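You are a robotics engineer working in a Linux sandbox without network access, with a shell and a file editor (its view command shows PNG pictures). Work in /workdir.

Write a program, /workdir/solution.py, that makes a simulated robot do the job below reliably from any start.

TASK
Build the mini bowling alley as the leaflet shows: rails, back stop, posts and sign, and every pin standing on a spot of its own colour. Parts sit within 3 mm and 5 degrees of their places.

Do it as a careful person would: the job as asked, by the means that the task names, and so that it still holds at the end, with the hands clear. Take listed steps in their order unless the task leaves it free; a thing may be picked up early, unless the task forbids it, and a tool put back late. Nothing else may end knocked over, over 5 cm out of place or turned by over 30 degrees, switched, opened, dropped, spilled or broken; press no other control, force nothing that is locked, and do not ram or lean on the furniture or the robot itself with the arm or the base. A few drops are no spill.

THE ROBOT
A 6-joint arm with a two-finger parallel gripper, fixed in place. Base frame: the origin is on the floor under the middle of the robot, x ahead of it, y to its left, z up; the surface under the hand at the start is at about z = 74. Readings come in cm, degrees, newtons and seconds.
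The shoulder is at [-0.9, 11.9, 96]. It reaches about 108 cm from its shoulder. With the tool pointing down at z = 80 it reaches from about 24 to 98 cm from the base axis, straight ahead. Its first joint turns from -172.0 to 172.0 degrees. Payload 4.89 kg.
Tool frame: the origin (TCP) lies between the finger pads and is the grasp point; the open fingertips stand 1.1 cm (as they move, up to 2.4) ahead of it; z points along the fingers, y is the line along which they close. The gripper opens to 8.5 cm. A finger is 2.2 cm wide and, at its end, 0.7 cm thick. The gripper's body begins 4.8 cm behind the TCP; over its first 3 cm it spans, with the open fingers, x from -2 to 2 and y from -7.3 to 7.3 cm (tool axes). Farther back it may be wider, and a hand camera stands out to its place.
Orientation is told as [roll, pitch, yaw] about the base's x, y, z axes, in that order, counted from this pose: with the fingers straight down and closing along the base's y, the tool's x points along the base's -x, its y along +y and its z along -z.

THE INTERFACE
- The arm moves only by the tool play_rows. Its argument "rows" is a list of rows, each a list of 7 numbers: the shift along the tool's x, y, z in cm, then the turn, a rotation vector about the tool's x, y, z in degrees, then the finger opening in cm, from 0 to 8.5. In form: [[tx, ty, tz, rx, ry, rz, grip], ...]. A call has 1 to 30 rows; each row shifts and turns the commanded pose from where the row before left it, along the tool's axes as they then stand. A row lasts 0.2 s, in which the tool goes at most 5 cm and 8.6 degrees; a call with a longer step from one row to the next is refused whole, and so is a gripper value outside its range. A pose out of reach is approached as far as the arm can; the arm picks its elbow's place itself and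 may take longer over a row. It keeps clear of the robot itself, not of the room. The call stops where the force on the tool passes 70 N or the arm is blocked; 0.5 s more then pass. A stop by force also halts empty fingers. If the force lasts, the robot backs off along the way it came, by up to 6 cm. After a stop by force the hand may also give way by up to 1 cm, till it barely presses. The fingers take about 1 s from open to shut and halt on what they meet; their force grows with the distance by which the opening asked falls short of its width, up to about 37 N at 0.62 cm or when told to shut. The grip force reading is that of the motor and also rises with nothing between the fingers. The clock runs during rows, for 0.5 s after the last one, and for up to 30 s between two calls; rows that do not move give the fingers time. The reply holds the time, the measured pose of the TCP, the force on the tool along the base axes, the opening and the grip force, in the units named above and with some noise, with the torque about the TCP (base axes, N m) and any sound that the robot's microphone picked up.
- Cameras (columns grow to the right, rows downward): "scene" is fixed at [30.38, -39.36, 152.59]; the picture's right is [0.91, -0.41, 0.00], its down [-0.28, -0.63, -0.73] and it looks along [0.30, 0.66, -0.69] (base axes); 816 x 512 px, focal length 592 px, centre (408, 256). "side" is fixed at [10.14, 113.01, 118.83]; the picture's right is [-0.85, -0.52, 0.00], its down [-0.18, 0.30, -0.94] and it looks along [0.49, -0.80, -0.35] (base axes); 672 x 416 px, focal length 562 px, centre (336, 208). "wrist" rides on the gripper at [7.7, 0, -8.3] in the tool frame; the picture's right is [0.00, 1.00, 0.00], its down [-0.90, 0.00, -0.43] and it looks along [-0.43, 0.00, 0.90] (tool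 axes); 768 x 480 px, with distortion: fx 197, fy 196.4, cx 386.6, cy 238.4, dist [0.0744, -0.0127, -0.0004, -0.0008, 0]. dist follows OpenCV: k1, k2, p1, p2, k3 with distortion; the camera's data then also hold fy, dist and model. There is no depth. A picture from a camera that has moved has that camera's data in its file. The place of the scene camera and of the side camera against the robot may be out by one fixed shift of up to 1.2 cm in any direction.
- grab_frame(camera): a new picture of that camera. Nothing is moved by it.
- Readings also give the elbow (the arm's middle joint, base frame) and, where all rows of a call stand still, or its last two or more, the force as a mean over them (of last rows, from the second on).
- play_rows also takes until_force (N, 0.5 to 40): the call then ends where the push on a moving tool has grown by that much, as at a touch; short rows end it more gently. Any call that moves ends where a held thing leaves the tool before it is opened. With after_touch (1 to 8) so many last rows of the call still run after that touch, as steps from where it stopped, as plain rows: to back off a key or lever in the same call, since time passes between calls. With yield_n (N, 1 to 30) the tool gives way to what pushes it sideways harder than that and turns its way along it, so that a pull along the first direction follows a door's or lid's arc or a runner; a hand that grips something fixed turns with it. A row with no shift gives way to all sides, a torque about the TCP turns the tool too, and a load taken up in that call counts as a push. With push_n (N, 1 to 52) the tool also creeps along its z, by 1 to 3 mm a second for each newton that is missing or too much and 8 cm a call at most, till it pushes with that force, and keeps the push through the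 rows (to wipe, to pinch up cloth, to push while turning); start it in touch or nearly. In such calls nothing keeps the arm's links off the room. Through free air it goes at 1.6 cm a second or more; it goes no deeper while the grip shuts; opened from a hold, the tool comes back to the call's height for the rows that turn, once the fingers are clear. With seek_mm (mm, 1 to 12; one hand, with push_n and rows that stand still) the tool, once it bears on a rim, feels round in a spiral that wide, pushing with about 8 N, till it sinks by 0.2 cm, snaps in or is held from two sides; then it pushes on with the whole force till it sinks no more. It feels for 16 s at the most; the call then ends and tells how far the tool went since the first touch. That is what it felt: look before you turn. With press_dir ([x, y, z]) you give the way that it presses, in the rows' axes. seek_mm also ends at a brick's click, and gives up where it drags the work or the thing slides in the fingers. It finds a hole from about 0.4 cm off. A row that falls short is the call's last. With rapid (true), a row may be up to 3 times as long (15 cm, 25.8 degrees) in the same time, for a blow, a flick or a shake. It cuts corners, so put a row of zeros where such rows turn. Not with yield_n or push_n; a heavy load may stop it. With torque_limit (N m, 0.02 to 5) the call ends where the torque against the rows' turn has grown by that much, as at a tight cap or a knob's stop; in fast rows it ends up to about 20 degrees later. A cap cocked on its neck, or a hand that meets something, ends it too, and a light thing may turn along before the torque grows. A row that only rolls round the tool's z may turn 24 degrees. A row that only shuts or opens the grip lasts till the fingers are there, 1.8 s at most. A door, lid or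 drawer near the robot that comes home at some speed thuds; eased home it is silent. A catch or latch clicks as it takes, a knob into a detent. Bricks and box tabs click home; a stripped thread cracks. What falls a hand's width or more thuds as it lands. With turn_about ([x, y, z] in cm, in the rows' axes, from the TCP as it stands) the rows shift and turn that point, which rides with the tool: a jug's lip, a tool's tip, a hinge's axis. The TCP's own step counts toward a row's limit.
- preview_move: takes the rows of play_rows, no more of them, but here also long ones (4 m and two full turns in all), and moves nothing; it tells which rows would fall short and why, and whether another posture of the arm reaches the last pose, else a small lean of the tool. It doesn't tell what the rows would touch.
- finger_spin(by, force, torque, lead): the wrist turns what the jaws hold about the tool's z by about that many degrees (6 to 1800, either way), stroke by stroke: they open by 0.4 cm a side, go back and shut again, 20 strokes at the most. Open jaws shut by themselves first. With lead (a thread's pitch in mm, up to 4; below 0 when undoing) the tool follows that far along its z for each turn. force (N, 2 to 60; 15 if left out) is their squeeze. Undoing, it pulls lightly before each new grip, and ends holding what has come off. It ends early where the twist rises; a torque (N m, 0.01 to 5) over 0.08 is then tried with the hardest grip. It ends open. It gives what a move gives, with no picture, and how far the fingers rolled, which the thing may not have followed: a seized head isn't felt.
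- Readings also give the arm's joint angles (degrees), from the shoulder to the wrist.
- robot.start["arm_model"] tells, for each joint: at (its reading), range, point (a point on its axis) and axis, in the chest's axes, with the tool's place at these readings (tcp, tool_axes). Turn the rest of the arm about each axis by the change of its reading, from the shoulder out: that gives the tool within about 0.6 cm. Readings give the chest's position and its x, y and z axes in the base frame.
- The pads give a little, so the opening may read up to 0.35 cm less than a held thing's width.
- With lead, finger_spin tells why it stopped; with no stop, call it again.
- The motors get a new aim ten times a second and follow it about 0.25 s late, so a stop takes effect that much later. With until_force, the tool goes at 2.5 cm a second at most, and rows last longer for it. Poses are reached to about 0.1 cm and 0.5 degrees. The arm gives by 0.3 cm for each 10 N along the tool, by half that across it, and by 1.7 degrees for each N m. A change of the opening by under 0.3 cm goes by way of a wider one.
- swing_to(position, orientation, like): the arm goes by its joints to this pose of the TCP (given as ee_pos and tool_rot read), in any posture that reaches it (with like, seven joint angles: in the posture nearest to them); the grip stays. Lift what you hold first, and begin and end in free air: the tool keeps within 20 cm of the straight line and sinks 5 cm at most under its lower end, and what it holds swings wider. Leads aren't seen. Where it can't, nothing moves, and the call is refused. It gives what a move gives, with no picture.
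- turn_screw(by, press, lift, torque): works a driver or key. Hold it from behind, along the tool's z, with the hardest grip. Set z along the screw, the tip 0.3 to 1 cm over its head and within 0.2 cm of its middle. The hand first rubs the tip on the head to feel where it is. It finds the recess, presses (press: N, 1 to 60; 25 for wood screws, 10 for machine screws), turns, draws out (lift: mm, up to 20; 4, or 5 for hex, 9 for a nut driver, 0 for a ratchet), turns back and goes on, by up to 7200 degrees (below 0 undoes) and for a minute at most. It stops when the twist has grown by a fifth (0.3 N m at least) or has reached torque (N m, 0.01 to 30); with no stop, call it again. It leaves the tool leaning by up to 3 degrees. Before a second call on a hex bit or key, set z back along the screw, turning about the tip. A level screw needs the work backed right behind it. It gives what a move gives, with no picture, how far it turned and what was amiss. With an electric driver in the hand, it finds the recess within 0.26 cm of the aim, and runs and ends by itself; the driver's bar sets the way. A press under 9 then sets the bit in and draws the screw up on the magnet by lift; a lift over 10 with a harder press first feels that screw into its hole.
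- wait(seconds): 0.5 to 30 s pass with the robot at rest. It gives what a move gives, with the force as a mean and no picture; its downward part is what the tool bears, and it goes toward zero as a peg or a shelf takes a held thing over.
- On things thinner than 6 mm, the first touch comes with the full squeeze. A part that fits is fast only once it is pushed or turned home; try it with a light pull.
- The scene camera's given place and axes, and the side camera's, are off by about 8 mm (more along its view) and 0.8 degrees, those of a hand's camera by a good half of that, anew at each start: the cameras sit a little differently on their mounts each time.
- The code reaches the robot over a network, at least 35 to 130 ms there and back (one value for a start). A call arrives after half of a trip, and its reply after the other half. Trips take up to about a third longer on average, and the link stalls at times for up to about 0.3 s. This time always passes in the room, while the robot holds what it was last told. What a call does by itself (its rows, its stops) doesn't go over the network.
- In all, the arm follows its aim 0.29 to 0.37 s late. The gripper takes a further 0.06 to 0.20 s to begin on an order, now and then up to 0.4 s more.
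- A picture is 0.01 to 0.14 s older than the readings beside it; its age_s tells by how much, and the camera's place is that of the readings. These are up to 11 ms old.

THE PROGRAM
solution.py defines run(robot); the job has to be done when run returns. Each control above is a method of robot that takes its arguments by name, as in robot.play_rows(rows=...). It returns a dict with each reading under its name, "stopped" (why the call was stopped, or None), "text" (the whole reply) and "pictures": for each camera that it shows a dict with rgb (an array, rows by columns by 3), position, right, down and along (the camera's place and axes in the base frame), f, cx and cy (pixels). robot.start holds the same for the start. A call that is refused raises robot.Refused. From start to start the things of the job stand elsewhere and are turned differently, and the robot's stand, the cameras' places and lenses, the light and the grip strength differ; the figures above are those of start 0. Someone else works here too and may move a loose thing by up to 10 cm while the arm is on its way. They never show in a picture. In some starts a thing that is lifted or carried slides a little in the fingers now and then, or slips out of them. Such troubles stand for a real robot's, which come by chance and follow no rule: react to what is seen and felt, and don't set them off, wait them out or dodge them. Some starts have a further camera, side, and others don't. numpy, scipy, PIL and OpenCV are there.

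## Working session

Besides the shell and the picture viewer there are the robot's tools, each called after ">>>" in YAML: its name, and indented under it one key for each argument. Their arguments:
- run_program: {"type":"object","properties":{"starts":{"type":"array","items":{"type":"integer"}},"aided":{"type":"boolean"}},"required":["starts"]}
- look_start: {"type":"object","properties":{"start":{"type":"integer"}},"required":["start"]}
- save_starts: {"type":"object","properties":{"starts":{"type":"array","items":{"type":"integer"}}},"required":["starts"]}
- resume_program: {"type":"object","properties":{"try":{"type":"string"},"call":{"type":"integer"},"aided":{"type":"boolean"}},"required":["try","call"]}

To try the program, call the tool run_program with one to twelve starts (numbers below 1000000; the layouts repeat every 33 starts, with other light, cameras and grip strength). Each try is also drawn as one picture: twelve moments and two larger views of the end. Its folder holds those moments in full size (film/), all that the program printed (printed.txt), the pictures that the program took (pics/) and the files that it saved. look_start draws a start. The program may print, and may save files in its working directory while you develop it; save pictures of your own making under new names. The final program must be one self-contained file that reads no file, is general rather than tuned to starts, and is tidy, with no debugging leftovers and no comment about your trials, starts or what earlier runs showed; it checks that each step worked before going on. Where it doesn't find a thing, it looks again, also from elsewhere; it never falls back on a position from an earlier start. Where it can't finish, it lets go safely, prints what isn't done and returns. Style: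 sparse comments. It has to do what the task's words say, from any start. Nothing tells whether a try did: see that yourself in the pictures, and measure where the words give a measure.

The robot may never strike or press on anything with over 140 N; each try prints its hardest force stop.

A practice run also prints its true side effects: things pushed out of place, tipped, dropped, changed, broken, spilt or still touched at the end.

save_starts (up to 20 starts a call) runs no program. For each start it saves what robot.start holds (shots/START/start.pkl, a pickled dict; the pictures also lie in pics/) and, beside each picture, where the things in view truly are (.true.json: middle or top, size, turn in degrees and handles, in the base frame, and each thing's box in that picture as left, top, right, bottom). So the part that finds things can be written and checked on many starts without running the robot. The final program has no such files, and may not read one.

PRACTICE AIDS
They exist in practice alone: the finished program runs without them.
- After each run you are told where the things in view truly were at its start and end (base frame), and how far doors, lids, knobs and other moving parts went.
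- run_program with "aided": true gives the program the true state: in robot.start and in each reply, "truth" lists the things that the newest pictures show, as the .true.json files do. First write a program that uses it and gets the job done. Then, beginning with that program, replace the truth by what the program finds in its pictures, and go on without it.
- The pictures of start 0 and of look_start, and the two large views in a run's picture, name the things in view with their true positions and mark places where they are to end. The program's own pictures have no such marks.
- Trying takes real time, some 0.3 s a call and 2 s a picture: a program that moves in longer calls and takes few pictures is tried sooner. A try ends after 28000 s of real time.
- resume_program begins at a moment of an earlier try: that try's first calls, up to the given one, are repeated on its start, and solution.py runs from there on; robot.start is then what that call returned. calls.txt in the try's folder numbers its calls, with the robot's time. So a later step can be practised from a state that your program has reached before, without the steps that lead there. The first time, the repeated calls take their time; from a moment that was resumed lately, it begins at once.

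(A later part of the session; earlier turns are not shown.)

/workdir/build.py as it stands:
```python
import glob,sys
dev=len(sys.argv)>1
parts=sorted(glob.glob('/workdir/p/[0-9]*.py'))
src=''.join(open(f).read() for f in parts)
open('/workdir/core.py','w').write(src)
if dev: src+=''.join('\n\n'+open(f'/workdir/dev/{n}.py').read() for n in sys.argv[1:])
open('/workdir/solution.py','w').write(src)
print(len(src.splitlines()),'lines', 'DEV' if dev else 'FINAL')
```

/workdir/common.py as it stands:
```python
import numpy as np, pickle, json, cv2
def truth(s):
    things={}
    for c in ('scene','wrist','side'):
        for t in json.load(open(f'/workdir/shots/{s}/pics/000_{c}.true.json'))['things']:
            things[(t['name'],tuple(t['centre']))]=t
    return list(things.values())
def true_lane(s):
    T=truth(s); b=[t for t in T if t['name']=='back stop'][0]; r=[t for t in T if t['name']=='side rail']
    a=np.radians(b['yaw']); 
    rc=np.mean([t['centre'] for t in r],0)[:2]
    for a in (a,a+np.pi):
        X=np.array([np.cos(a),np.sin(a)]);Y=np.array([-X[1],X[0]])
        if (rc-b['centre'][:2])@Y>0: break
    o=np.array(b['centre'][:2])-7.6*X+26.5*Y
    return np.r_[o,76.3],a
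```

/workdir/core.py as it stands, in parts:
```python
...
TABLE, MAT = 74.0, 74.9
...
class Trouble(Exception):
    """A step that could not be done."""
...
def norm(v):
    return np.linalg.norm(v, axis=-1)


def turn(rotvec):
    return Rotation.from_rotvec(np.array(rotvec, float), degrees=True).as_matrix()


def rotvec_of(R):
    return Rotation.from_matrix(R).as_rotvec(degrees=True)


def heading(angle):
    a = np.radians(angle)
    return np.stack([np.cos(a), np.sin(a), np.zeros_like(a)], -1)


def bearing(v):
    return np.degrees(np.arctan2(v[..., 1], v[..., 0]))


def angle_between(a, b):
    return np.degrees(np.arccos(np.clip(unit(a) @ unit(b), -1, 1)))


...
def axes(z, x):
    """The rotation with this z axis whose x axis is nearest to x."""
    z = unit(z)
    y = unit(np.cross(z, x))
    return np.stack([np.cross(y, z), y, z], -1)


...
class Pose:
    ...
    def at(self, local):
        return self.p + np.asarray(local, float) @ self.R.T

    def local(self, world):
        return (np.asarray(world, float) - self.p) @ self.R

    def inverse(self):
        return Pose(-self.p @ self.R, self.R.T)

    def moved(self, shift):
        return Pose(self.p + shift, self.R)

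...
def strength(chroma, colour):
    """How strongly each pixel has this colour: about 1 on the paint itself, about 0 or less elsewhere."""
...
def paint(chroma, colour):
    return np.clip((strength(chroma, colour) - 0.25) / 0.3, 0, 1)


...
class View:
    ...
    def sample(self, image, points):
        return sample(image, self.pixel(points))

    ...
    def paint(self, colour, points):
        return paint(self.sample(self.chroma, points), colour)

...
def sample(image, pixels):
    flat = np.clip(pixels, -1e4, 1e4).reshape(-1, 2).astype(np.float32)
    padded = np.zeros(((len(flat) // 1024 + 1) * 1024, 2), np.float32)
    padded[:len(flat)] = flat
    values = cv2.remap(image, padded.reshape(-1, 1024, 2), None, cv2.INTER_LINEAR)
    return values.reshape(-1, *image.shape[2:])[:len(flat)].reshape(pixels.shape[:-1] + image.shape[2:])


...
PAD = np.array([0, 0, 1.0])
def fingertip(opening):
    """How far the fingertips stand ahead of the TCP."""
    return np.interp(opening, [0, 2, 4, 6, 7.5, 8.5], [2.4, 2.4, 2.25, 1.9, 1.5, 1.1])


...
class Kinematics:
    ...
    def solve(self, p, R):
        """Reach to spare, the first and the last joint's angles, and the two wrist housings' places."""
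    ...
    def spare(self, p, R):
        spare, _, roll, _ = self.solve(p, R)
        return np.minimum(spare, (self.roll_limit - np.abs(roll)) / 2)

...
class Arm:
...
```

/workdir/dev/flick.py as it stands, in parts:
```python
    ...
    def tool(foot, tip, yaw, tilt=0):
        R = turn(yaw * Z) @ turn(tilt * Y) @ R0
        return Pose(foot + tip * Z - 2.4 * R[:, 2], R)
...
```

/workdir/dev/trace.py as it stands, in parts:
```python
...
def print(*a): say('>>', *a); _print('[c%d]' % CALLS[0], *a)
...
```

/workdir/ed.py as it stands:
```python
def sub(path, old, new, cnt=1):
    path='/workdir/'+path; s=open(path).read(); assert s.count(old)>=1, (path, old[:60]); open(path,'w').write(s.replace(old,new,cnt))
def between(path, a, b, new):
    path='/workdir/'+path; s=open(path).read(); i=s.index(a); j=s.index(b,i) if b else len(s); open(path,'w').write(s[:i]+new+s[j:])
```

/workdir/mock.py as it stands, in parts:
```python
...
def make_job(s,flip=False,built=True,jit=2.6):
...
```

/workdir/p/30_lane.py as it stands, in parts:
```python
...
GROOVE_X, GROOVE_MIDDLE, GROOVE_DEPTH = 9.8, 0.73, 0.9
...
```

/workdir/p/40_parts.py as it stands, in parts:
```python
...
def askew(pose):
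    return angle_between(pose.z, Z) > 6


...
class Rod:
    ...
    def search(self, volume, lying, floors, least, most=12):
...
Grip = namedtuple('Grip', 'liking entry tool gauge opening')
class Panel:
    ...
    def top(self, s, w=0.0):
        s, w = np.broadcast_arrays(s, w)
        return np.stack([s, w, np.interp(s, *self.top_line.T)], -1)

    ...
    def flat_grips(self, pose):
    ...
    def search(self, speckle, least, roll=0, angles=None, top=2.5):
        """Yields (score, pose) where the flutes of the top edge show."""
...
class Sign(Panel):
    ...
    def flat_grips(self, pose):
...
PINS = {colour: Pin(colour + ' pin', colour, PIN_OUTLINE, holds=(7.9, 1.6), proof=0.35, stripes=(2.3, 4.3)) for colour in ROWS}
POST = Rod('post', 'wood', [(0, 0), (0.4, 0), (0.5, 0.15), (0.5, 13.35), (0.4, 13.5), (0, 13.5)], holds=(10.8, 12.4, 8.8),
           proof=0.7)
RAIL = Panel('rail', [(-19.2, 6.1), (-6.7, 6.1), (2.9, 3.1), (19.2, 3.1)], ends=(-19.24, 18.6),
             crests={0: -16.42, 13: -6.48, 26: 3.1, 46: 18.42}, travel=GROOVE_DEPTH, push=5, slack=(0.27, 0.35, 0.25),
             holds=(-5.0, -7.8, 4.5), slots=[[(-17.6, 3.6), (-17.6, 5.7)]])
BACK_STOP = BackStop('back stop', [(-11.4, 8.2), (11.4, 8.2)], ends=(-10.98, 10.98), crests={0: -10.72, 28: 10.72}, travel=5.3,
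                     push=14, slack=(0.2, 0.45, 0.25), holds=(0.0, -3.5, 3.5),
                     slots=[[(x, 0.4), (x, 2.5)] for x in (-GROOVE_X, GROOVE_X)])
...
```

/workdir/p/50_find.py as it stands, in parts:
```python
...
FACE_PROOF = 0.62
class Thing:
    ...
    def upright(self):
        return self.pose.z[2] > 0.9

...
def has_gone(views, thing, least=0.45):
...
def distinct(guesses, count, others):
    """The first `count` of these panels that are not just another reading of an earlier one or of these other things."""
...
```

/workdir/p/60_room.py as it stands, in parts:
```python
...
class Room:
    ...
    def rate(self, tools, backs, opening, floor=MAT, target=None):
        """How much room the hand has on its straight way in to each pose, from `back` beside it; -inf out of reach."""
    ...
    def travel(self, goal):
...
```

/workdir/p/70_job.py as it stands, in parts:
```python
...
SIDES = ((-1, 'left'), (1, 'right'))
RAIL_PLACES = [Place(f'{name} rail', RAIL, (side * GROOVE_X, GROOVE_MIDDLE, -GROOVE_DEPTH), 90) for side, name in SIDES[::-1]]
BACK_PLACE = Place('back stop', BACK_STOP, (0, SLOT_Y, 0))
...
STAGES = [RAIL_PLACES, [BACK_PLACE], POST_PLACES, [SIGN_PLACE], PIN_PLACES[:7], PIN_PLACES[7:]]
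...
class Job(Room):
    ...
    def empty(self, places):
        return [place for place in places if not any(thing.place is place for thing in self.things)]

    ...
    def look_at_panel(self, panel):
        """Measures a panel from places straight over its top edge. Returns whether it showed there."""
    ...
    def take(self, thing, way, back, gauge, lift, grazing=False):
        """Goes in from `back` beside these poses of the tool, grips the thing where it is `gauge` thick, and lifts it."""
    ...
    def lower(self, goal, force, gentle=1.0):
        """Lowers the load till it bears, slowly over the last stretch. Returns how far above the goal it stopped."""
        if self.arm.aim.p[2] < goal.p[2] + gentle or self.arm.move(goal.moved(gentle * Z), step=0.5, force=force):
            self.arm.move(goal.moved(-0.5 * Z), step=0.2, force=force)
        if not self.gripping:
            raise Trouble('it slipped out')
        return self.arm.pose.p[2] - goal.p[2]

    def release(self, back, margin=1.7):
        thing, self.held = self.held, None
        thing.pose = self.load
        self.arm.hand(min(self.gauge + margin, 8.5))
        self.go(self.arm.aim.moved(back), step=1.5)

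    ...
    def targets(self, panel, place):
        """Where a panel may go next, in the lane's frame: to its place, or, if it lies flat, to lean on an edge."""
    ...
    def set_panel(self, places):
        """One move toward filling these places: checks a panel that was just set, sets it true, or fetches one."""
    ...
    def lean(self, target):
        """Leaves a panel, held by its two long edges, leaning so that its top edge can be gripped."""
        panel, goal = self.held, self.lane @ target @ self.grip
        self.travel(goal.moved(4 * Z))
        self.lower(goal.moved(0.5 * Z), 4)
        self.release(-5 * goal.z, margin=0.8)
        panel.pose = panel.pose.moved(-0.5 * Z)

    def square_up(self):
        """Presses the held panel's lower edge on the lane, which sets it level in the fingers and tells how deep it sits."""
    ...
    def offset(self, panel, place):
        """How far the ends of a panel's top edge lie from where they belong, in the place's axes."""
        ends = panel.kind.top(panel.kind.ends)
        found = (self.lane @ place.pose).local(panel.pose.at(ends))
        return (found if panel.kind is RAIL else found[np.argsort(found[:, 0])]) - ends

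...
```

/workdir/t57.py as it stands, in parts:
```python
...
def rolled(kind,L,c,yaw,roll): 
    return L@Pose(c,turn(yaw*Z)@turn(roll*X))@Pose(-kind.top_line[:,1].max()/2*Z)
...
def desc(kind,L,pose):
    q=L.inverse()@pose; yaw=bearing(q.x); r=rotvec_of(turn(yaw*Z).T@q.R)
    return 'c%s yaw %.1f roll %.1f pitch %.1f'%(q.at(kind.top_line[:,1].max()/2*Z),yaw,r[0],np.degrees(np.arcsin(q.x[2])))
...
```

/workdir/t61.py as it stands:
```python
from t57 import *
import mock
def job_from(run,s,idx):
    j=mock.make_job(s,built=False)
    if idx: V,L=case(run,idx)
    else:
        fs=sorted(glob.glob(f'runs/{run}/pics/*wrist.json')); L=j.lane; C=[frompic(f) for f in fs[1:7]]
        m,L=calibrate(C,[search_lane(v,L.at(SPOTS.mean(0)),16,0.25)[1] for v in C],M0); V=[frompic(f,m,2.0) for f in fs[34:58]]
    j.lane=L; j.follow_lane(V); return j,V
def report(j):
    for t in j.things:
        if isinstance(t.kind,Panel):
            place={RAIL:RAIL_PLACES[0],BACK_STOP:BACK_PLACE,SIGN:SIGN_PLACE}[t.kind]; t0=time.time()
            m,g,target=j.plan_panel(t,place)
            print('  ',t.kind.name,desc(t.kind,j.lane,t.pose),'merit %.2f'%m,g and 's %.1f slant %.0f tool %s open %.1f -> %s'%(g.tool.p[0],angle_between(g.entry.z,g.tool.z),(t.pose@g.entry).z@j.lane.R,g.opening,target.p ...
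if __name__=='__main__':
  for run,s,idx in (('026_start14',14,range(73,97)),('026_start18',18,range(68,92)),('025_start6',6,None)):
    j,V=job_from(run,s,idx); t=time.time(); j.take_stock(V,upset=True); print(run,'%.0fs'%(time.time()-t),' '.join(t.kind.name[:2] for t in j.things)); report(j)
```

```bash
cd /workdir && rm -rf p_bak_ctx10 && cp -r p p_bak_ctx10 && cat > e1.py <<'EOF'
from ed import sub as S, between as B
P='p/40_parts.py'; J='p/70_job.py'; F='p/50_find.py'
S(P,"    return angle_between(pose.z, Z) > 6\n","    return pose.z[2] < 0.965 or abs(pose.x[2]) > 0.1\n")
S(F,"support > FACE_PROOF and angle_between(pose.z, Z) > 15:","support > FACE_PROOF and askew(pose):")
S(P,"return view.paint('wood', points) > 0.5","return strength(view.sample(view.chroma, points), 'wood') > 0.15")
S(P,"Grip = namedtuple('Grip', 'liking entry tool gauge opening')","Grip = namedtuple('Grip', 'liking entry tool gauge opening across', defaults=[False])")
B(P,"    def flat(self, pose):","        if not askew(pose):",'''    def levelled(self, pose):
        """The upright pose with the same middle of the top edge."""
        return Pose(pose.at(self.top(0.0)), axes(Z, pose.x)) @ Pose(-self.top(0.0))

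    def grips(self, pose):
        """The ways to take the part, in its frame. If it leans, the hand meets it at `entry` and rolls it up on its lower edge."""
''')
S(P,"        grips = []\n        for side, s, slant, bite","        grips = self.grips_across(pose) if pose.z[2] < 0.6 else []\n        for side, s, slant, bite")
B(P,"    def flat_grips(self, pose):","    def search(self, speckle",'''    def grips_across(self, pose):
        """Grips on the two long edges of a lying part, with the fingers square to it or upright."""
        grips, slope = [], np.degrees(np.arctan(pose.z[2] / pose.y[2]))
        for side, s, roll in itertools.product((-1, 1), self.holds, (0, slope)):
            width, R = self.top(s)[2], axes(-np.sign(pose.y[2]) * Y, side * X)
            middle, opening = np.array([s, 0, width / 2]), min(width + 1.2, 8.5)
            reach = Pose((self.thickness / 2 - fingertip(opening)) * R[:, 2], R)
            entry = Pose(middle, turn(roll * X)) @ reach @ Pose(width / 2 * abs(np.sin(np.radians(roll))) * Z)
            if width in self.top_line[:, 1]:
                grips.append(Grip(-1 - abs(s) / 50, entry, Pose(middle) @ reach, width - 0.15, opening, True))
        return grips

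''')
S(P,"    def flat_grips(self, pose):","    def grips_across(self, pose):")
S(P,"self.height - 0.1, self.height + 1.4))","self.height - 0.1, self.height + 1.4, True))")
S(P,"pose, pivot, found = Pose(pose.p, axes(Z, pose.x)), self.top(0.0), []","pose, pivot, found = self.levelled(pose), self.top(0.0), []")
S(J,"            views = []\n        for i, height","            panel.pose, views = kind.levelled(panel.pose), []\n        for i, height")
B(J,"# Edges to lean a panel on","\n\nclass Job",'''# Edges to lay a fallen panel over, as (a point of the edge, the direction out over it, the panel's slope).
PROPS = {RAIL: [((-11, y, 0), -X, 0) for y in (2, 9, 15)],
         BACK_STOP: [((side * GROOVE_X, 15, 2.2), side * X, 21) for side in (-1, 1)]}
OVERHANG = 2.0
''')
S(J,'''        for _ in range(6 * len(stage)):
            if not self.empty(stage) or setbacks > 3 + len(stage) // 2:''','''        for _ in range(12 + 5 * len(stage)):
            if not self.empty(stage) or setbacks > 6 + len(stage):''')
S(J,'''        """Finds anew all that is not yet in its place."""
''','''        """Finds anew all that is not yet in its place. What does not show is kept where it was last seen."""
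        known = [thing for thing in self.things if not thing.place and thing.kind not in PINS.values()]
''')
S(J,'''        if not self.empty(RAIL_PLACES):
            self.racks''','''        for places in filter(None, map(self.empty, STAGES[:4])):
            kind = places[0].kind
            kept = [thing for thing in known if thing.kind is kind and not (kind is POST and has_gone(views, thing))]
            self.things += distinct(kept, len(places) - len(self.loose(kind)), self.things)
        if not self.empty(RAIL_PLACES):
            self.racks''')
S(J,'''        if support < 0.25 or has_gone(views, post):
''','''        if support < 0.25 or has_gone(views, post):
            self.things.remove(post)
''')
B(J,"    def targets(self, panel, place):","    def set_panel(self",'''    def props(self, panel):
        """Free poses, in the lane's frame, in which a lying panel's top edge stands out to be gripped."""
        poses = []
        for edge, out, slope in PROPS[panel.kind]:
            up = turn(slope * np.cross(out, Z)) @ out
            R = axes(up, np.cross(Z, out) * np.sign(panel.pose.y[2]))
            poses.append(Pose(edge + (OVERHANG - panel.kind.height) * up + panel.kind.thickness / 2 * Z, R))
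        loose = [thing for thing in self.things if not thing.place and thing is not panel]
        return [pose for pose in poses if not any(map(Thing(panel.kind, self.lane @ pose).touches, loose))]

    def rate_grip(self, panel, pose, grip):
        entry = pose @ grip.entry
        floor = self.floor_under(entry.at(PAD * 2.4 + grip.opening / 2 * np.sign(-entry.y[2]) * Y))
        room = self.rate([entry], -6 * entry.z, grip.opening, floor, panel)[0] + 0.4 * grip.across
        missed = sum(norm(miss.p - entry.p) < 1.2 for miss in self.misses)
        return min(room, 0.8) + grip.liking - 0.2 * missed if room > -0.5 else -np.inf

    def plan_panel(self, panel, place):
        """The best way to move a panel to its place or onto a prop, as (merit, grip, its next pose in the lane's frame)."""
        kind, options, props = panel.kind, [(-np.inf, None, None)], []
        grips = kind.grips(panel.pose)
        homes = [(0, place.pose @ Pose(R=turn(yaw * Z))) for yaw in ((0,) if kind is RAIL else (0, 180))]
        for prop in self.props(panel) if kind in PROPS and grips[0].across else []:
            pose = self.lane @ prop
            props.append((max(self.rate_grip(panel, pose, grip) for grip in kind.grips(pose) if not grip.across), prop))
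        for grip in grips:
            taking = self.rate_grip(panel, panel.pose, grip)
            for later, target in [] if taking == -np.inf else props if grip.across and kind in PROPS else homes:
                goal = self.lane @ target @ grip.tool
                room = self.rate([goal, goal], [6 * Z, -5 * goal.z], min(grip.gauge + 1.5, 8.5), TABLE, panel).min() + 0.6 * grip.across
                turning = self.kin.between(panel.pose @ grip.entry, goal, 1)[2]
                if room > -0.5:
                    options.append((taking + min(room - 0.8, 0) + min(later, 0) - turning / 2000, grip, target))
        return max(options, key=lambda option: option[0])

''')
S(J,'''        if not self.look_at_panel(panel):
            raise Trouble('it does not show where it was')
        fallen, flat, off = askew(panel.pose), kind.flat(panel.pose), self.offset(panel, place)''','''        if not self.look_at_panel(panel):
            self.things.remove(panel)
            raise Trouble('it does not show where it was')
        fallen, off = askew(panel.pose), self.offset(panel, place)''')
B(J,"        way = [panel.pose @ grip.entry]","        if not engaged:\n            self.travel((self.lane",'''        way, interim = [panel.pose @ grip.entry], grip.across and kind in PROPS
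        if grip.across:
            panel.pose = way[0] @ grip.tool.inverse()
        elif fallen:
            panel.pose = panel.pose @ Pose(R=grip.entry.R @ grip.tool.R.T)
            way.append(panel.pose @ grip.tool)
        self.arm.grip = grip.opening
        self.take(panel, way, -4 * way[0].z, grip.gauge, lift=0 if engaged else 6, grazing=interim)
        if interim:
            return self.lay_down(target)
        if fallen and not grip.across:
            self.square_up()
''')
B(J,"    def lean(self, target):","    def square_up",'''    def lay_down(self, target):
        panel, goal = self.held, self.lane @ target @ self.grip
        self.travel(goal.moved(4 * Z))
        self.lower(goal.moved(0.4 * Z), 4)
        self.release(-5 * goal.z, margin=0.8)
        panel.pose = self.lane @ target

''')
S('p/60_room.py',"    def clearance(self",'''    def floor_under(self, point):
        x, y, _ = self.lane.local(point)
        return MAT if MAT_SPAN[0] < x < MAT_SPAN[1] and abs(y) < MAT_SPAN[2] else TABLE

    def clearance(self''')
S('p/30_lane.py',"SLEEVE_DEPTH = 4.05\n","SLEEVE_DEPTH = 4.05\nMAT_SPAN = -11.8, 21.0, 43.0\n")
EOF
python e1.py && python build.py log trace && sed -i 's/g.tool.p\[0\],angle/g.tool.p[0],angle/; s/-> %s'"'"'%/-> %s'"'"'%/' t61.py && cat mock.py && cat t57.py && time python t61.py
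```

```text
2168 lines DEV
from off import *
def make_job(s,flip=False,built=True,jit=2.6):
    class R: start=pickle.load(open(f'/workdir/shots/{s}/start.pkl','rb'))
    j=Job(R()); o,a=true_lane(s); j.lane=L=Pose(o,turn(np.degrees(a)*Z))
    up=L.R@[np.sin(np.radians(30)),0,np.cos(np.radians(30))]; normal=L.R@[np.cos(np.radians(30)),0,-np.sin(np.radians(30))]
    import core; core.find_stand_end=lambda v,l,s: np.sign(s)*26.2; j.fence_off([],Pose(L.at([18.3,jit,-2.3]),axes(up,unit(np.cross(normal,Z)))),20.7); j.fixtures[1].pose=j.fixtures[1].pose.moved(-jit*L.y)
    for t in truth(s):
        if 'pin' in t['name']:
            k=PINS[t['name'].split()[0]]; c=np.array(t['centre'])
            if t['tilt']<45: j.things.append(Thing(k,Pose(c-4.22*Z)))
            else:
                d=heading(t['yaw']+90.); d=d*np.sign(d@(c-L.at([4.6,30,0])))*(-1 if flip else 1)
                j.things.append(Thing(k,Pose(c-4.25*d,axes(d,Z))))
    if built:
        for st in STAGES[:4]:
            for p in st: t=Thing(p.kind,L@p.pose); t.place=p; j.things.append(t)
    def go(*goals,step=2): j.arm.aim=j.arm.pose=goals[-1]
    j.go=go
    go(Pose(L.at([0,-10,26]),axes(-Z,-X)))
    return j
def dry(j,verbose=False):
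    out=[]
    for st in STAGES[4:]:
        for _ in range(30):
            if not j.empty(st): break
            try:
                (rod,pick,pose),place=j.choose_move(j.empty(st))
                room,tool,back,j.arm.grip=pick[:4]; j.arm.opening=j.arm.grip
                j.travel(tool.moved(back)); j.go(tool)
                rod.pose=Pose(rod.pose.p,axes(rod.pose.z,np.cross(rod.pose.z,tool.y))); rod.moves+=1
                j.held,j.grip,rod.place=rod,rod.pose.inverse()@tool,None; j.arm.opening=rod.kind.width(pick.hold)
                tilt=angle_between(tool.z,-rod.pose.z)
                j.go(tool.moved(5*Z))
                if not rod.upright: j.travel((pose@j.grip).moved(10*Z))
                j.travel((pose@j.grip).moved(3*Z)); j.held=None
                was=rod.upright; rod.pose,rod.place=pose,place; j.go((pose@j.grip)@Pose(-5*Z))
                if not place or not was or room<0.4: out.append('%s%s%.0f%s(%.1f)'%(rod.kind.name[0],'' if was else 'L' if pick.hold>5 else 'Lbody',tilt,'' if place else '>S' if rod.upright else '>L',room))
            except Trouble as e:
                out.append('TROUBLE %s: %s'%(e,[(t.kind.name[0],j.lane.local(t.middle)[:2].round(0).tolist(),round(norm((t.middle-j.kin.base)[:2]))) for t in j.things if not t.place and any(p.kind is t.kind for p in st)])); j.held=None; break
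    return out
if __name__=='__main__':
    import sys
    from multiprocessing import Pool
    def one(a):
        t=time.time(); j=make_job(*a)
        if a[1] and all(t.upright for t in j.things): return None
        r=dry(j); return '%s %s %.0fs %s'%(a[0],'flip' if a[1] else '',time.time()-t,' '.join(r))
    ss=[int(a) for a in sys.argv[1:]] or range(33)
    with Pool(2) as p:
        for r in p.imap(one,[(s,f) for s in ss for f in (False,True)]):
            if r: print(r,flush=True)
from t56 import *
def outline(kind):
    """Stretches of the outline and the slots, as their middles and their runs."""
    slots = {RAIL: [[(-17.6, 3.6), (-17.6, 5.7)]], BACK_STOP: [[(x, 0.4), (x, 2.5)] for x in (-9.8, 9.8)]}[kind]
    corners = np.r_[kind.top_line, [(kind.half, 0), (-kind.half, 0)], kind.top_line[:1]]
    out = []
    for a, b in [*zip(corners, corners[1:]), *np.array(slots)]:
        n = max(round(norm(b - a) / 2.6), 1)
        out += [(a + (b - a) * (i + 0.5) / n, unit(b - a) * 2.3) for i in range(n)]
    return np.insert(np.array(out), 1, 0, axis=-1).transpose(1, 0, 2)
def edges_of(kind):
    middles, runs = outline(kind)
    def edges(view, pose, span):
        eye = pose.local(view.pose.p)
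        normals = unit(np.cross(runs, middles - eye)) * np.sign(eye[1])
        t = np.arange(-span - 0.3, span + 0.31, 0.06)
        pixels = view.pixel(pose.at(middles[:, None, None] + normals[:, None, None] * t[:, None, None] + runs[:, None, None] * np.linspace(-0.5, 0.5, 13)[:-1, None]))
        profile = tones(sample(view.rgb, pixels)).mean(2)
        slope = uniform_filter1d(norm(np.gradient(profile, axis=1)), 5, axis=1)
        top = np.argmax(np.minimum(slope, CAP) * np.exp(-(t / (span + 0.2)) ** 2) + 1e-2 * slope, 1)
        weight = slope ** 2 * (np.abs(t - t[top, None]) < 0.26)
        peak = slope[np.arange(len(top)), top]
        clean = (peak > FLOOR + 1.5 * np.percentile(slope, 20, axis=1))
        seen = (sample(view.clear, pixels).min((1, 2)) > 0.99) & (np.abs(unit(middles - eye)[:, 1]) > 0.2)
        return middles[seen], normals[seen], (weight @ t / (weight.sum(1)+1e-12))[seen], clean[seen]
    return edges
CAP,FLOOR=0.05,0.004
def fit(kind,views,pose,spans=(0.8,0.5,0.35,0.35)):
    return fit_edges(edges_of(kind),views,pose,(1,1,1,15,3,3),kind.top(0.0)/2,spans)
def seeing(views,kind,pose,n=8):
    pts=pose.at(outline(kind)[0])
    return sorted(views,key=lambda v:-(v.sees(pts)*np.minimum(np.abs(unit(pose.local(v.pose.p)-outline(kind)[0])[:,1]),0.5)/norm(pts-v.pose.p)).sum())[:n]
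def rolled(kind,L,c,yaw,roll): 
    return L@Pose(c,turn(yaw*Z)@turn(roll*X))@Pose(-kind.top_line[:,1].max()/2*Z)
def show(kind,views,pose,name='v/a.png'):
    ims=[]
    for v in views:
        im=bgr(v); m,r=outline(kind); dots(im,v,pose.at(m[:,None]+r[:,None]*np.array([-.3,.3])[:,None])); ims.append(im)
    mosaic(ims,2,name)
def case(run,idx):
    V,L,_=load(run,idx=idx); return V,L
def desc(kind,L,pose):
    q=L.inverse()@pose; yaw=bearing(q.x); r=rotvec_of(turn(yaw*Z).T@q.R)
    return 'c%s yaw %.1f roll %.1f pitch %.1f'%(q.at(kind.top_line[:,1].max()/2*Z),yaw,r[0],np.degrees(np.arcsin(q.x[2])))
CASES=[('026_start14',range(73,97),RAIL,(0.8,0.8,0.15),90,-90),('026_start14',range(73,97),RAIL,(10.6,0.5,1.1),90,-37),('026_start14',range(73,97),BACK_STOP,(7.6,-26.5,3.0),0,0),
       ('026_start18',range(68,92),RAIL,(16.4,0.1,1.9),90,43),('026_start18',range(68,92),RAIL,(18.7,0,1.9),90,0),('026_start18',range(68,92),BACK_STOP,(6.2,-22.6,1.8),0,-41)]
if __name__=='__main__':
    rng=np.random.default_rng(0); last=None
    for run,idx,kind,c,yaw,roll in CASES:
        if run!=last: V,L=case(run,idx); last=run
        P=rolled(kind,L,c,yaw,roll); vs=seeing(V,kind,P); print(run,kind.name,c,roll)
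        for k in range(4):
            t=time.time(); Q,s=fit(kind,vs,nudge(P,3*Z,rng.normal(size=6)*[.5,.25,.25,6,.7,.7]*(k>0))); print('  ',desc(kind,L,Q),'%.2f'%s,'%.2fs'%(time.time()-t))
026_start14 54s re ye ye gr gr gr bl bl bl bl ra ra ba si po po
   rail c[0.79 0.71 0.28] yaw 89.7 roll -92.3 pitch -0.2 merit -inf None 0.4s
   rail c[10.58  0.45  1.21] yaw 89.8 roll -39.3 pitch -0.6 merit 0.88 s -5.0 slant 0 tool [ 0.63 -0.01 -0.77] open 1.4 -> [ 9.8   0.73 -0.9 ] 0.5s
   back stop c[  7.6  -26.4    2.62] yaw -0.0 roll 0.0 pitch 0.0 merit 1.00 s 0.0 slant 0 tool [ 0.  0. -1.] open 2.0 -> [  0.   -16.75   0.  ] 0.1s
   sign c[ -1.2  -50.     0.47] yaw 152.0 roll 0.0 pitch 0.0 merit 0.99 s 0.0 slant 0 tool [ 0.  0. -1.] open 2.0 -> [  0.   -20.     9.45] 0.1s
026_start18 58s re ye ye gr gr gr bl bl bl bl ra ra ba si po po
   rail c[16.32  0.06  1.95] yaw 89.9 roll 43.8 pitch -0.0 merit 0.41 s -7.8 slant 42 tool [-0.03 -0.   -1.  ] open 3.0 -> [ 9.8   0.73 -0.9 ] 0.5s
   rail c[18.54 -0.05  1.99] yaw 87.2 roll 4.3 pitch -2.5 merit -0.38 s -5.0 slant 0 tool [-0.08 -0.04 -1.  ] open 2.0 -> [ 9.8   0.73 -0.9 ] 0.0s
   back stop c[  6.16 -22.67   1.79] yaw -0.0 roll -41.2 pitch 0.3 merit 0.44 s 0.0 slant 42 tool [ 0.    0.01 -1.  ] open 2.3 -> [  0.   -16.75   0.  ] 1.3s
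   sign c[ -5.6  -42.4    1.33] yaw 4.0 roll 0.0 pitch 0.0 merit 1.00 s 0.0 slant 0 tool [ 0.  0. -1.] open 2.0 -> [  0.   -20.     9.45] 0.1s
025_start6 56s re ye ye gr gr gr bl bl bl bl ra ra ba si po po
   rail c[18.54  0.07  1.99] yaw 89.7 roll 0.5 pitch -0.1 merit -0.87 s -5.0 slant 0 tool [-0.01 -0.   -1.  ] open 2.0 -> [ 9.8   0.73 -0.9 ] 0.0s
   rail c[10.88 -0.01  1.32] yaw 91.2 roll -60.3 pitch -1.9 merit 0.79 s -7.8 slant 15 tool [ 0.71 -0.01 -0.7 ] open 1.9 -> [ 9.8   0.73 -0.9 ] 0.6s
   back stop c[  7.6  -26.4    2.64] yaw -0.0 roll 0.0 pitch 0.0 merit 1.00 s 0.0 slant 0 tool [ 0.  0. -1.] open 2.0 -> [  0.   -16.75   0.  ] 0.1s
   sign c[  3.2  -34.4    0.49] yaw 8.0 roll 0.0 pitch 0.0 merit -inf None 0.0s
real	3m1.483s
user	3m0.395s
sys	0m2.210s
```

```bash
cd /workdir && cat > t74.py <<'EOF'
from t57 import *
import mock
def detail(j,t,place):
    m,g,target=j.plan_panel(t,place)
    print('  ',t.kind.name,desc(t.kind,j.lane,t.pose),'merit %.2f'%m,g and '%s s %.1f tool %s open %.1f -> %s'%('across' if g.across else 'roll',g.tool.p[0],(t.pose@g.entry).z@j.lane.R,g.opening,target.p))
    return g,target
if __name__=='__main__':
    j=mock.make_job(14,built=False)
    t=Thing(RAIL,rolled(RAIL,j.lane,(0.79,0.71,0.2),89.7,-91)); j.things.append(t)
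    detail(j,t,RAIL_PLACES[0])
    print([(round(j.rate_grip(t,t.pose,g),2)) for g in RAIL.grips(t.pose) if g.across])
    for p in j.props(t):
        pose=j.lane@p; print(desc(RAIL,j.lane,pose),max(j.rate_grip(t,pose,g) for g in RAIL.grips(pose) if not g.across))
    print([ (t['name'],j.lane.local(t['centre']),t['tilt']) for t in truth(14) if 'pin' in t['name']])
    j=mock.make_job(6,built=False); print([(j.lane.local(t['centre']),t['yaw']) for t in truth(6) if 'sign' in t['name']])
EOF
python t74.py
```

```text
   rail c[0.79 0.71 0.2 ] yaw 89.7 roll -91.0 pitch 0.0 merit -inf None
[np.float64(-0.78), np.float64(-0.76), np.float64(-0.66), np.float64(-0.64), np.float64(-0.78), np.float64(-0.76), np.float64(-0.66), np.float64(-0.64)]
c[-9.95  2.    0.15] yaw 90.0 roll -90.0 pitch 0.0 -inf
[('red bottle pin', array([-8.4, 33.5,  2.8]), 0), ('yellow bottle pin', array([16.8, 42.5,  2.8]), 0), ('yellow bottle pin', array([-8. , 38.7,  2.8]), 0), ('green bottle pin', array([ 0. , 48.7,  1.9]), 0), ('green bottle pin', array([18.1, 31. ,  2.8]), 0), ('green bottle pin', array([19.3, 25.6,  2.8]), 0), ('blue bottle pin', array([-0.9, 32.5,  2.8]), 0), ('blue bottle pin', array([-9.9, 26.9,  2.8]), 0), ('blue bottle pin', array([ 6.5, 38.4,  2.8]), 0), ('blue bottle pin', array([-1.8, 25.3,  2.8]), 0)]
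[(array([  3.3, -34.2,   1.3]), -171.0)]
```

```bash
cd /workdir && cat > t75.py <<'EOF'
from t74 import *
j=mock.make_job(14,built=False)
t=Thing(RAIL,rolled(RAIL,j.lane,(0.79,0.71,0.2),89.7,-91)); j.things.append(t)
pose=j.lane@j.props(t)[0]
print(j.lane.p,bearing(j.lane.x))
for g in RAIL.grips(pose):
    if not g.across and angle_between(g.entry.z,g.tool.z)>40:
        e=pose@g.entry
        print(g.tool.p[0],round(angle_between(g.entry.z,g.tool.z)),round(g.opening,1),j.lane.local(e.p),e.z@j.lane.R,j.kin.spare(e.p,e.R).round(1),j.clearance(e.p,e.R,g.opening,TABLE,t).round(2),j.rate_grip(t,pose,g))
EOF
python t75.py
```

```text
[ 67.4 -14.   76.3] 0.0
-5.0 42 3.0 [-12.37  -3.     1.15] [ 0.74  0.   -0.67] 0.9 0.4 -inf
-5.0 42 2.3 [-13.21  -3.     1.42] [ 0.74  0.   -0.67] -0.1 0.82 -inf
-5.0 52 3.7 [-11.93  -3.     1.33] [ 0.62  0.   -0.79] 2.6 0.42 -inf
-5.0 52 2.7 [-12.83  -3.     1.65] [ 0.62  0.   -0.79] 1.7 0.76 -inf
-7.8 42 3.0 [-12.9   -5.8    1.15] [ 0.74  0.   -0.67] 1.6 0.4 -inf
-7.8 42 2.3 [-13.74  -5.8    1.42] [ 0.74  0.   -0.67] 0.7 0.84 -inf
-7.8 52 3.7 [-12.46  -5.8    1.33] [ 0.62  0.   -0.79] 3.3 0.42 -inf
-7.8 52 2.7 [-13.36  -5.8    1.65] [ 0.62  0.   -0.79] 2.4 0.76 -inf
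4.5 42 3.0 [-9.9   6.5   1.15] [ 0.74  0.   -0.67] 0.8 -1.18 -inf
4.5 42 2.3 [-10.74   6.5    1.42] [ 0.74  0.   -0.67] -0.2 -1.12 -inf
4.5 52 3.7 [-9.46  6.5   1.33] [ 0.62  0.   -0.79] 2.4 -0.93 -inf
4.5 52 2.7 [-10.36   6.5    1.65] [ 0.62  0.   -0.79] 1.4 -0.9 -inf
-5.0 42 3.0 [-12.37  -3.     1.15] [ 0.74  0.   -0.67] 0.9 0.4 -inf
-5.0 42 2.3 [-13.21  -3.     1.42] [ 0.74  0.   -0.67] -0.1 0.82 -inf
-5.0 52 3.7 [-11.93  -3.     1.33] [ 0.62  0.   -0.79] 2.6 0.42 -inf
-5.0 52 2.7 [-12.83  -3.     1.65] [ 0.62  0.   -0.79] 1.7 0.76 -inf
-7.8 42 3.0 [-12.9   -5.8    1.15] [ 0.74  0.   -0.67] 1.6 0.4 -inf
-7.8 42 2.3 [-13.74  -5.8    1.42] [ 0.74  0.   -0.67] 0.7 0.84 -inf
-7.8 52 3.7 [-12.46  -5.8    1.33] [ 0.62  0.   -0.79] 3.3 0.42 -inf
-7.8 52 2.7 [-13.36  -5.8    1.65] [ 0.62  0.   -0.79] 2.4 0.76 -inf
4.5 42 3.0 [-9.9   6.5   1.15] [ 0.74  0.   -0.67] 0.8 -1.18 -inf
4.5 42 2.3 [-10.74   6.5    1.42] [ 0.74  0.   -0.67] -0.2 -1.12 -inf
4.5 52 3.7 [-9.46  6.5   1.33] [ 0.62  0.   -0.79] 2.4 -0.93 -inf
4.5 52 2.7 [-10.36   6.5    1.65] [ 0.62  0.   -0.79] 1.4 -0.9 -inf
```

```bash
cd /workdir && cat > dev/prev.py <<'EOF'
def run(robot):
    arm = Arm(robot); kin = arm.kin
    print('base', kin.base, 'len', kin.length, kin.link, kin.lateral, kin.span)
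    for direction in (30, -20):
      for tilt in (38, 55):
        out = heading(direction)
        R = turn(tilt * np.cross(out, Z)) @ axes(-Z, np.cross(out, Z))
        poses = [Pose(np.r_[kin.base[:2], 80] + r * out, R) for r in np.arange(66, 30, -2.0)]
        rows, at = [], arm.pose
        for q in poses:
            rows.append([*map(float, np.r_[at.local(q.p), rotvec_of(at.R.T @ q.R)]), 8.5]); at = q
        print(direction, tilt, [round(float(kin.solve(q.p, q.R)[0]) + 25, 1) for q in poses])
        try: print(robot.preview_move(rows=rows)['text'][:700])
        except robot.Refused as e: print('refused', e)
EOF
python build.py prev; python - <<'EOF'
from off import *
print([(s,np.round(true_lane(s)[0][:2]).astype(int).tolist(),int(round(np.degrees(true_lane(s)[1])))) for s in range(33)])
EOF
```

```text
2073 lines DEV
[(0, [57, 26], 0), (1, [57, 21], 0), (2, [57, 26], 0), (3, [57, 16], 0), (4, [58, 38], 45), (5, [45, -50], -45), (6, [57, 21], 0), (7, [57, 26], 0), (8, [57, 26], 0), (9, [57, 16], 0), (10, [57, -24], 0), (11, [45, -50], -45), (12, [57, 21], 0), (13, [38, -58], -45), (14, [67, -14], 0), (15, [57, 16], 0), (16, [57, 16], 0), (17, [57, 21], 0), (18, [62, -19], 0), (19, [57, 16], 0), (20, [62, 16], 0), (21, [62, 26], 0), (22, [62, 16], 0), (23, [45, -50], -45), (24, [57, 26], 0), (25, [67, 21], 0), (26, [57, 21], 0), (27, [57, 21], 0), (28, [62, 21], 0), (29, [57, 31], 0), (30, [62, 16], 0), (31, [57, 16], 0), (32, [57, 21], 0)]
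```

>>> run_program:
  starts: [0]
  aided: true

```text
start 0: the program ran to its end; ended at 1 s after 4 calls; force stops 0; side effects: none; picture: runs/028_start0/film.png
truly, at the start (base frame, cm): side rail middle [71.8, 26.0, 78.2], turned -90.0 degrees; side rail middle [76.0, 26.0, 78.2], turned -90.0 degrees; back stop middle [65.0, -0.5, 79.3], turned 0.0 degrees; dowel post middle [60.0, -12.5, 81.6], turned -90.0 degrees; dowel post middle [66.0, -12.5, 81.6], turned -90.0 degrees; strike sign middle [67.3, -4.2, 77.6], turned 6.0 degrees; red bottle pin middle [48.0, 53.3, 79.1], turned -6.0 degrees; yellow bottle pin middle [62.5, 74.8, 78.2], turned -15.0 degrees; yellow bottle pin middle [55.8, 65.5, 79.1], turned -90.0 degrees; green bottle pin middle [60.5, 52.5, 79.1], turned 59.0 degrees; green bottle pin middle [74.0, 54.4, 79.1], turned 80.0 degrees; green bottle pin middle [85.1, 59.3, 78.2], turned 179.0 degrees; blue bottle pin middle [41.3, 69.2, 78.2], turned -18.0 degrees; blue bottle pin middle [49.1, 64.3, 79.1], turned 152.0 degrees; blue bottle pin middle [84.1, 54.1, 78.2], turned 52.0 degrees; blue bottle pin middle [57.2, 57.9, 79.1], turned -145.0 degrees
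truly, at the end (base frame, cm): side rail middle [71.8, 26.0, 78.2], turned -90.0 degrees; side rail middle [76.0, 26.0, 78.2], turned -90.0 degrees; back stop middle [65.0, -0.5, 79.3], turned 0.0 degrees; dowel post middle [60.0, -12.5, 81.6], turned -90.0 degrees; dowel post middle [66.0, -12.5, 81.6], turned -90.0 degrees; strike sign middle [67.3, -4.2, 77.6], turned 6.0 degrees; red bottle pin middle [48.0, 53.3, 79.1], turned -6.0 degrees; yellow bottle pin middle [62.5, 74.8, 78.2], turned -15.0 degrees; yellow bottle pin middle [55.8, 65.5, 79.1], turned -90.0 degrees; green bottle pin middle [60.5, 52.5, 79.1], turned 59.0 degrees; green bottle pin middle [74.0, 54.4, 79.1], turned 80.0 degrees; green bottle pin middle [85.1, 59.3, 78.2], turned 179.0 degrees; blue bottle pin middle [41.3, 69.2, 78.2], turned -18.0 degrees; blue bottle pin middle [49.1, 64.3, 79.1], turned 152.0 degrees; blue bottle pin middle [84.1, 54.1, 78.2], turned 52.0 degrees; blue bottle pin middle [57.2, 57.9, 79.1], turned -145.0 degrees
base [5.98e+00 2.24e-02 9.60e+01] len 24.204518999123035 10.000677196801544 13.406334195538848 (25.0, np.float64(80.69542390583248))
30 38 [41.4, 39.3, 37.3, 35.2, 33.1, 30.9, 28.8, 26.7, 24.5, 22.3, 20.1, 17.8, 15.5, 13.1, 10.6, 8.0, 5.2, 2.1]
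would fall short: row 14, 15, 16, 17, 18 (row 14: the arm would meet the robot's body; short by 1.5 cm and 0.0 degrees; no clear posture reaches the last pose from here; it does with the tool turned by [-13.0, 5.0, -7.0] degrees about the base axes)
30 55 [39.6, 37.6, 35.5, 33.5, 31.4, 29.4, 27.3, 25.2, 23.1, 21.0, 18.9, 16.8, 14.7, 12.5, 10.4, 8.4, 7.7, 10.2]
would fall short: row 12, 13, 14, 15, 16, 17, 18 (row 12: the arm would meet the robot's body; short by 2.3 cm and 0.0 degrees; no clear posture reaches the last pose from here; it does with the tool turned by [-21.0, 12.0, -17.0] degrees about the base axes)
-20 38 [41.4, 39.3, 37.3, 35.2, 33.1, 30.9, 28.8, 26.7, 24.5, 22.3, 20.1, 17.8, 15.5, 13.1, 10.6, 8.0, 5.2, 2.1]
would fall short: row 14, 15, 16, 17, 18 (row 14: the arm would meet the robot's body; short by 1.5 cm and 0.0 degrees; no clear posture reaches the last pose from here; it does with the tool turned by [-4.0, 13.0, -7.0] degrees about the base axes)
-20 55 [39.6, 37.6, 35.5, 33.5, 31.4, 29.4, 27.3, 25.2, 23.1, 21.0, 18.9, 16.8, 14.7, 12.5, 10.4, 8.4, 7.7, 10.2]
would fall short: row 10, 11, 12, 13, 14, 15, 16, 17, 18 (row 10: the arm would meet the robot's body; short by 0.4 cm and 0.0 degrees; no clear posture reaches the last pose from here; it does with the tool turned by [-4.0, 24.0, -17.0] degrees about the base axes)
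```

```bash
cd /workdir && cat > e2.py <<'EOF'
from ed import sub as S, between as B
P='p/40_parts.py'; J='p/70_job.py'; F='p/50_find.py'
B(J,"# Edges to lay a fallen panel over","\n\nclass Job",'''# Where a panel that fell flat is laid so that a finger gets under its top edge: on the rear block, or over a rail.
PROPS = {RAIL: [Pose((-8.4 * side, -1.85, 1.75), axes(side * X, Y - 0.083 * Z)) for side in (-1, 1)],
         BACK_STOP: [Pose((4.0 * side, 15, 0.15), axes(side * X + 0.38 * Z, end * Y)) for side in (-1, 1) for end in (-1, 1)]}
''')
S(J,"for side, name in SIDES[::-1]]","for side, name in SIDES]")
B(J,"    def props(self, panel):","    def rate_grip",'''    def vacant(self, panel, poses):
        """Those of these poses in the lane's frame at which no other loose thing is in the panel's way."""
        loose = [thing for thing in self.things if not thing.place and thing is not panel]
        return [pose for pose in poses if not any(map(Thing(panel.kind, self.lane @ pose).touches, loose))]

''')
B(J,"        kind, options, props = panel.kind","        for grip in grips:",'''        kind, options, props = panel.kind, [(-np.inf, None, None)], []
        grips = kind.grips(panel.pose)
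        homes = [place.pose @ Pose(R=turn(yaw * Z)) for yaw in ((0,) if kind is RAIL else (0, 180))]
        homes = [(0, home) for home in self.vacant(panel, homes)]
        for prop in self.vacant(panel, PROPS.get(kind, [])):
            if grips[0].across and prop.y[2] * panel.pose.y[2] > 0:
                pose = self.lane @ prop
                props.append((max(self.rate_grip(panel, pose, grip) for grip in kind.grips(pose) if not grip.across), prop))
''')
S(J,"room = self.rate([entry], -6 * entry.z,","room = self.rate([entry], -4.5 * entry.z,")
S('p/20_arm.py',"self.span = 25.0,","self.span = 23.0,")
EOF
python e2.py; python build.py log trace; cat > t75.py <<'EOF'
from t74 import *
from multiprocessing import Pool
def one(s):
    out=[]
    for kind,roll,seated in ((RAIL,-90,0),(RAIL,90,0),(RAIL,-90,1),(RAIL,90,1),(BACK_STOP,90,2),(BACK_STOP,-90,2)):
        j=mock.make_job(s,built=False)
        for p in RAIL_PLACES[:seated]: t=Thing(RAIL,j.lane@p.pose); t.place=p; j.things.append(t)
        t=Thing(kind,rolled(kind,j.lane,(0.8,0.7,0.15) if kind is RAIL else (6,-30,-1.25),89.7 if kind is RAIL else 5,roll)); j.things.append(t)
        place=RAIL_PLACES[seated] if kind is RAIL else BACK_PLACE
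        m,g,target=j.plan_panel(t,place)
        if not g: out.append('NONE'); continue
        t.pose=j.lane@target; m2,g2,_=j.plan_panel(t,place)
        out.append('%.1f/%s'%(m,'%.1f%s'%(m2,'X' if g2.across else '') if g2 else 'NONE'))
    return s,out
with Pool(2) as p:
    for r in p.imap(one,[0,1,3,4,5,10,13,14,18,20,21,25,28,29]): print(*r)
EOF
time python t75.py
```

```text
2164 lines DEV
0 ['-0.7/0.4', '-0.7/0.4', '-0.7/0.3', '-1.4/0.4', '-1.0/0.8', '-1.0/0.8']
1 ['-0.7/0.4', '-0.7/0.4', '-0.7/0.3', '-1.4/0.4', '-1.0/0.6', '-1.0/0.6']
3 ['-0.7/0.4', '-0.7/0.4', '-0.7/0.3', '-1.4/0.4', '-1.0/0.6', '-1.0/0.6']
4 ['-0.7/0.4', '-0.7/0.4', '-0.7/0.3', '-1.4/0.4', '-1.0/0.6', '-1.0/0.6']
5 ['-0.7/0.4', '-0.7/0.4', '-0.7/0.3', '-1.4/0.4', '-1.0/0.6', '-1.0/0.6']
10 ['-0.7/0.4', '-0.7/0.4', '-0.7/0.3', '-1.4/0.4', '-1.0/0.4', '-1.0/0.4']
13 ['-0.7/0.4', '-0.7/0.4', '-0.7/0.3', '-1.4/0.4', '-1.0/0.6', '-1.0/0.6']
14 ['-0.7/0.4', '-0.7/0.4', '-0.7/0.3', '-1.4/0.4', '-1.0/0.6', '-1.0/0.6']
18 ['-0.7/0.4', '-0.7/0.4', '-0.7/0.3', '-1.4/0.4', '-1.0/0.5', '-1.0/0.5']
20 ['-0.7/0.4', '-0.7/0.4', '-0.7/0.3', '-1.4/0.4', '-1.0/0.6', '-1.0/0.8']
21 ['-0.7/0.4', '-0.7/0.4', '-0.7/0.3', '-1.4/0.4', '-1.0/0.6', '-1.0/0.8']
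25 ['-0.7/0.4', '-0.7/0.4', '-0.7/0.3', '-1.4/0.4', '-1.0/0.8', '-1.0/0.8']
28 ['-0.7/0.4', '-0.7/0.4', '-0.7/0.3', '-1.4/0.4', '-1.0/0.6', '-1.0/0.8']
29 ['-0.7/0.4', '-0.7/0.4', '-0.7/0.3', '-1.4/0.4', '-1.0/0.6', '-1.0/0.8']
real	0m55.205s
user	1m47.241s
sys	0m0.410s
```

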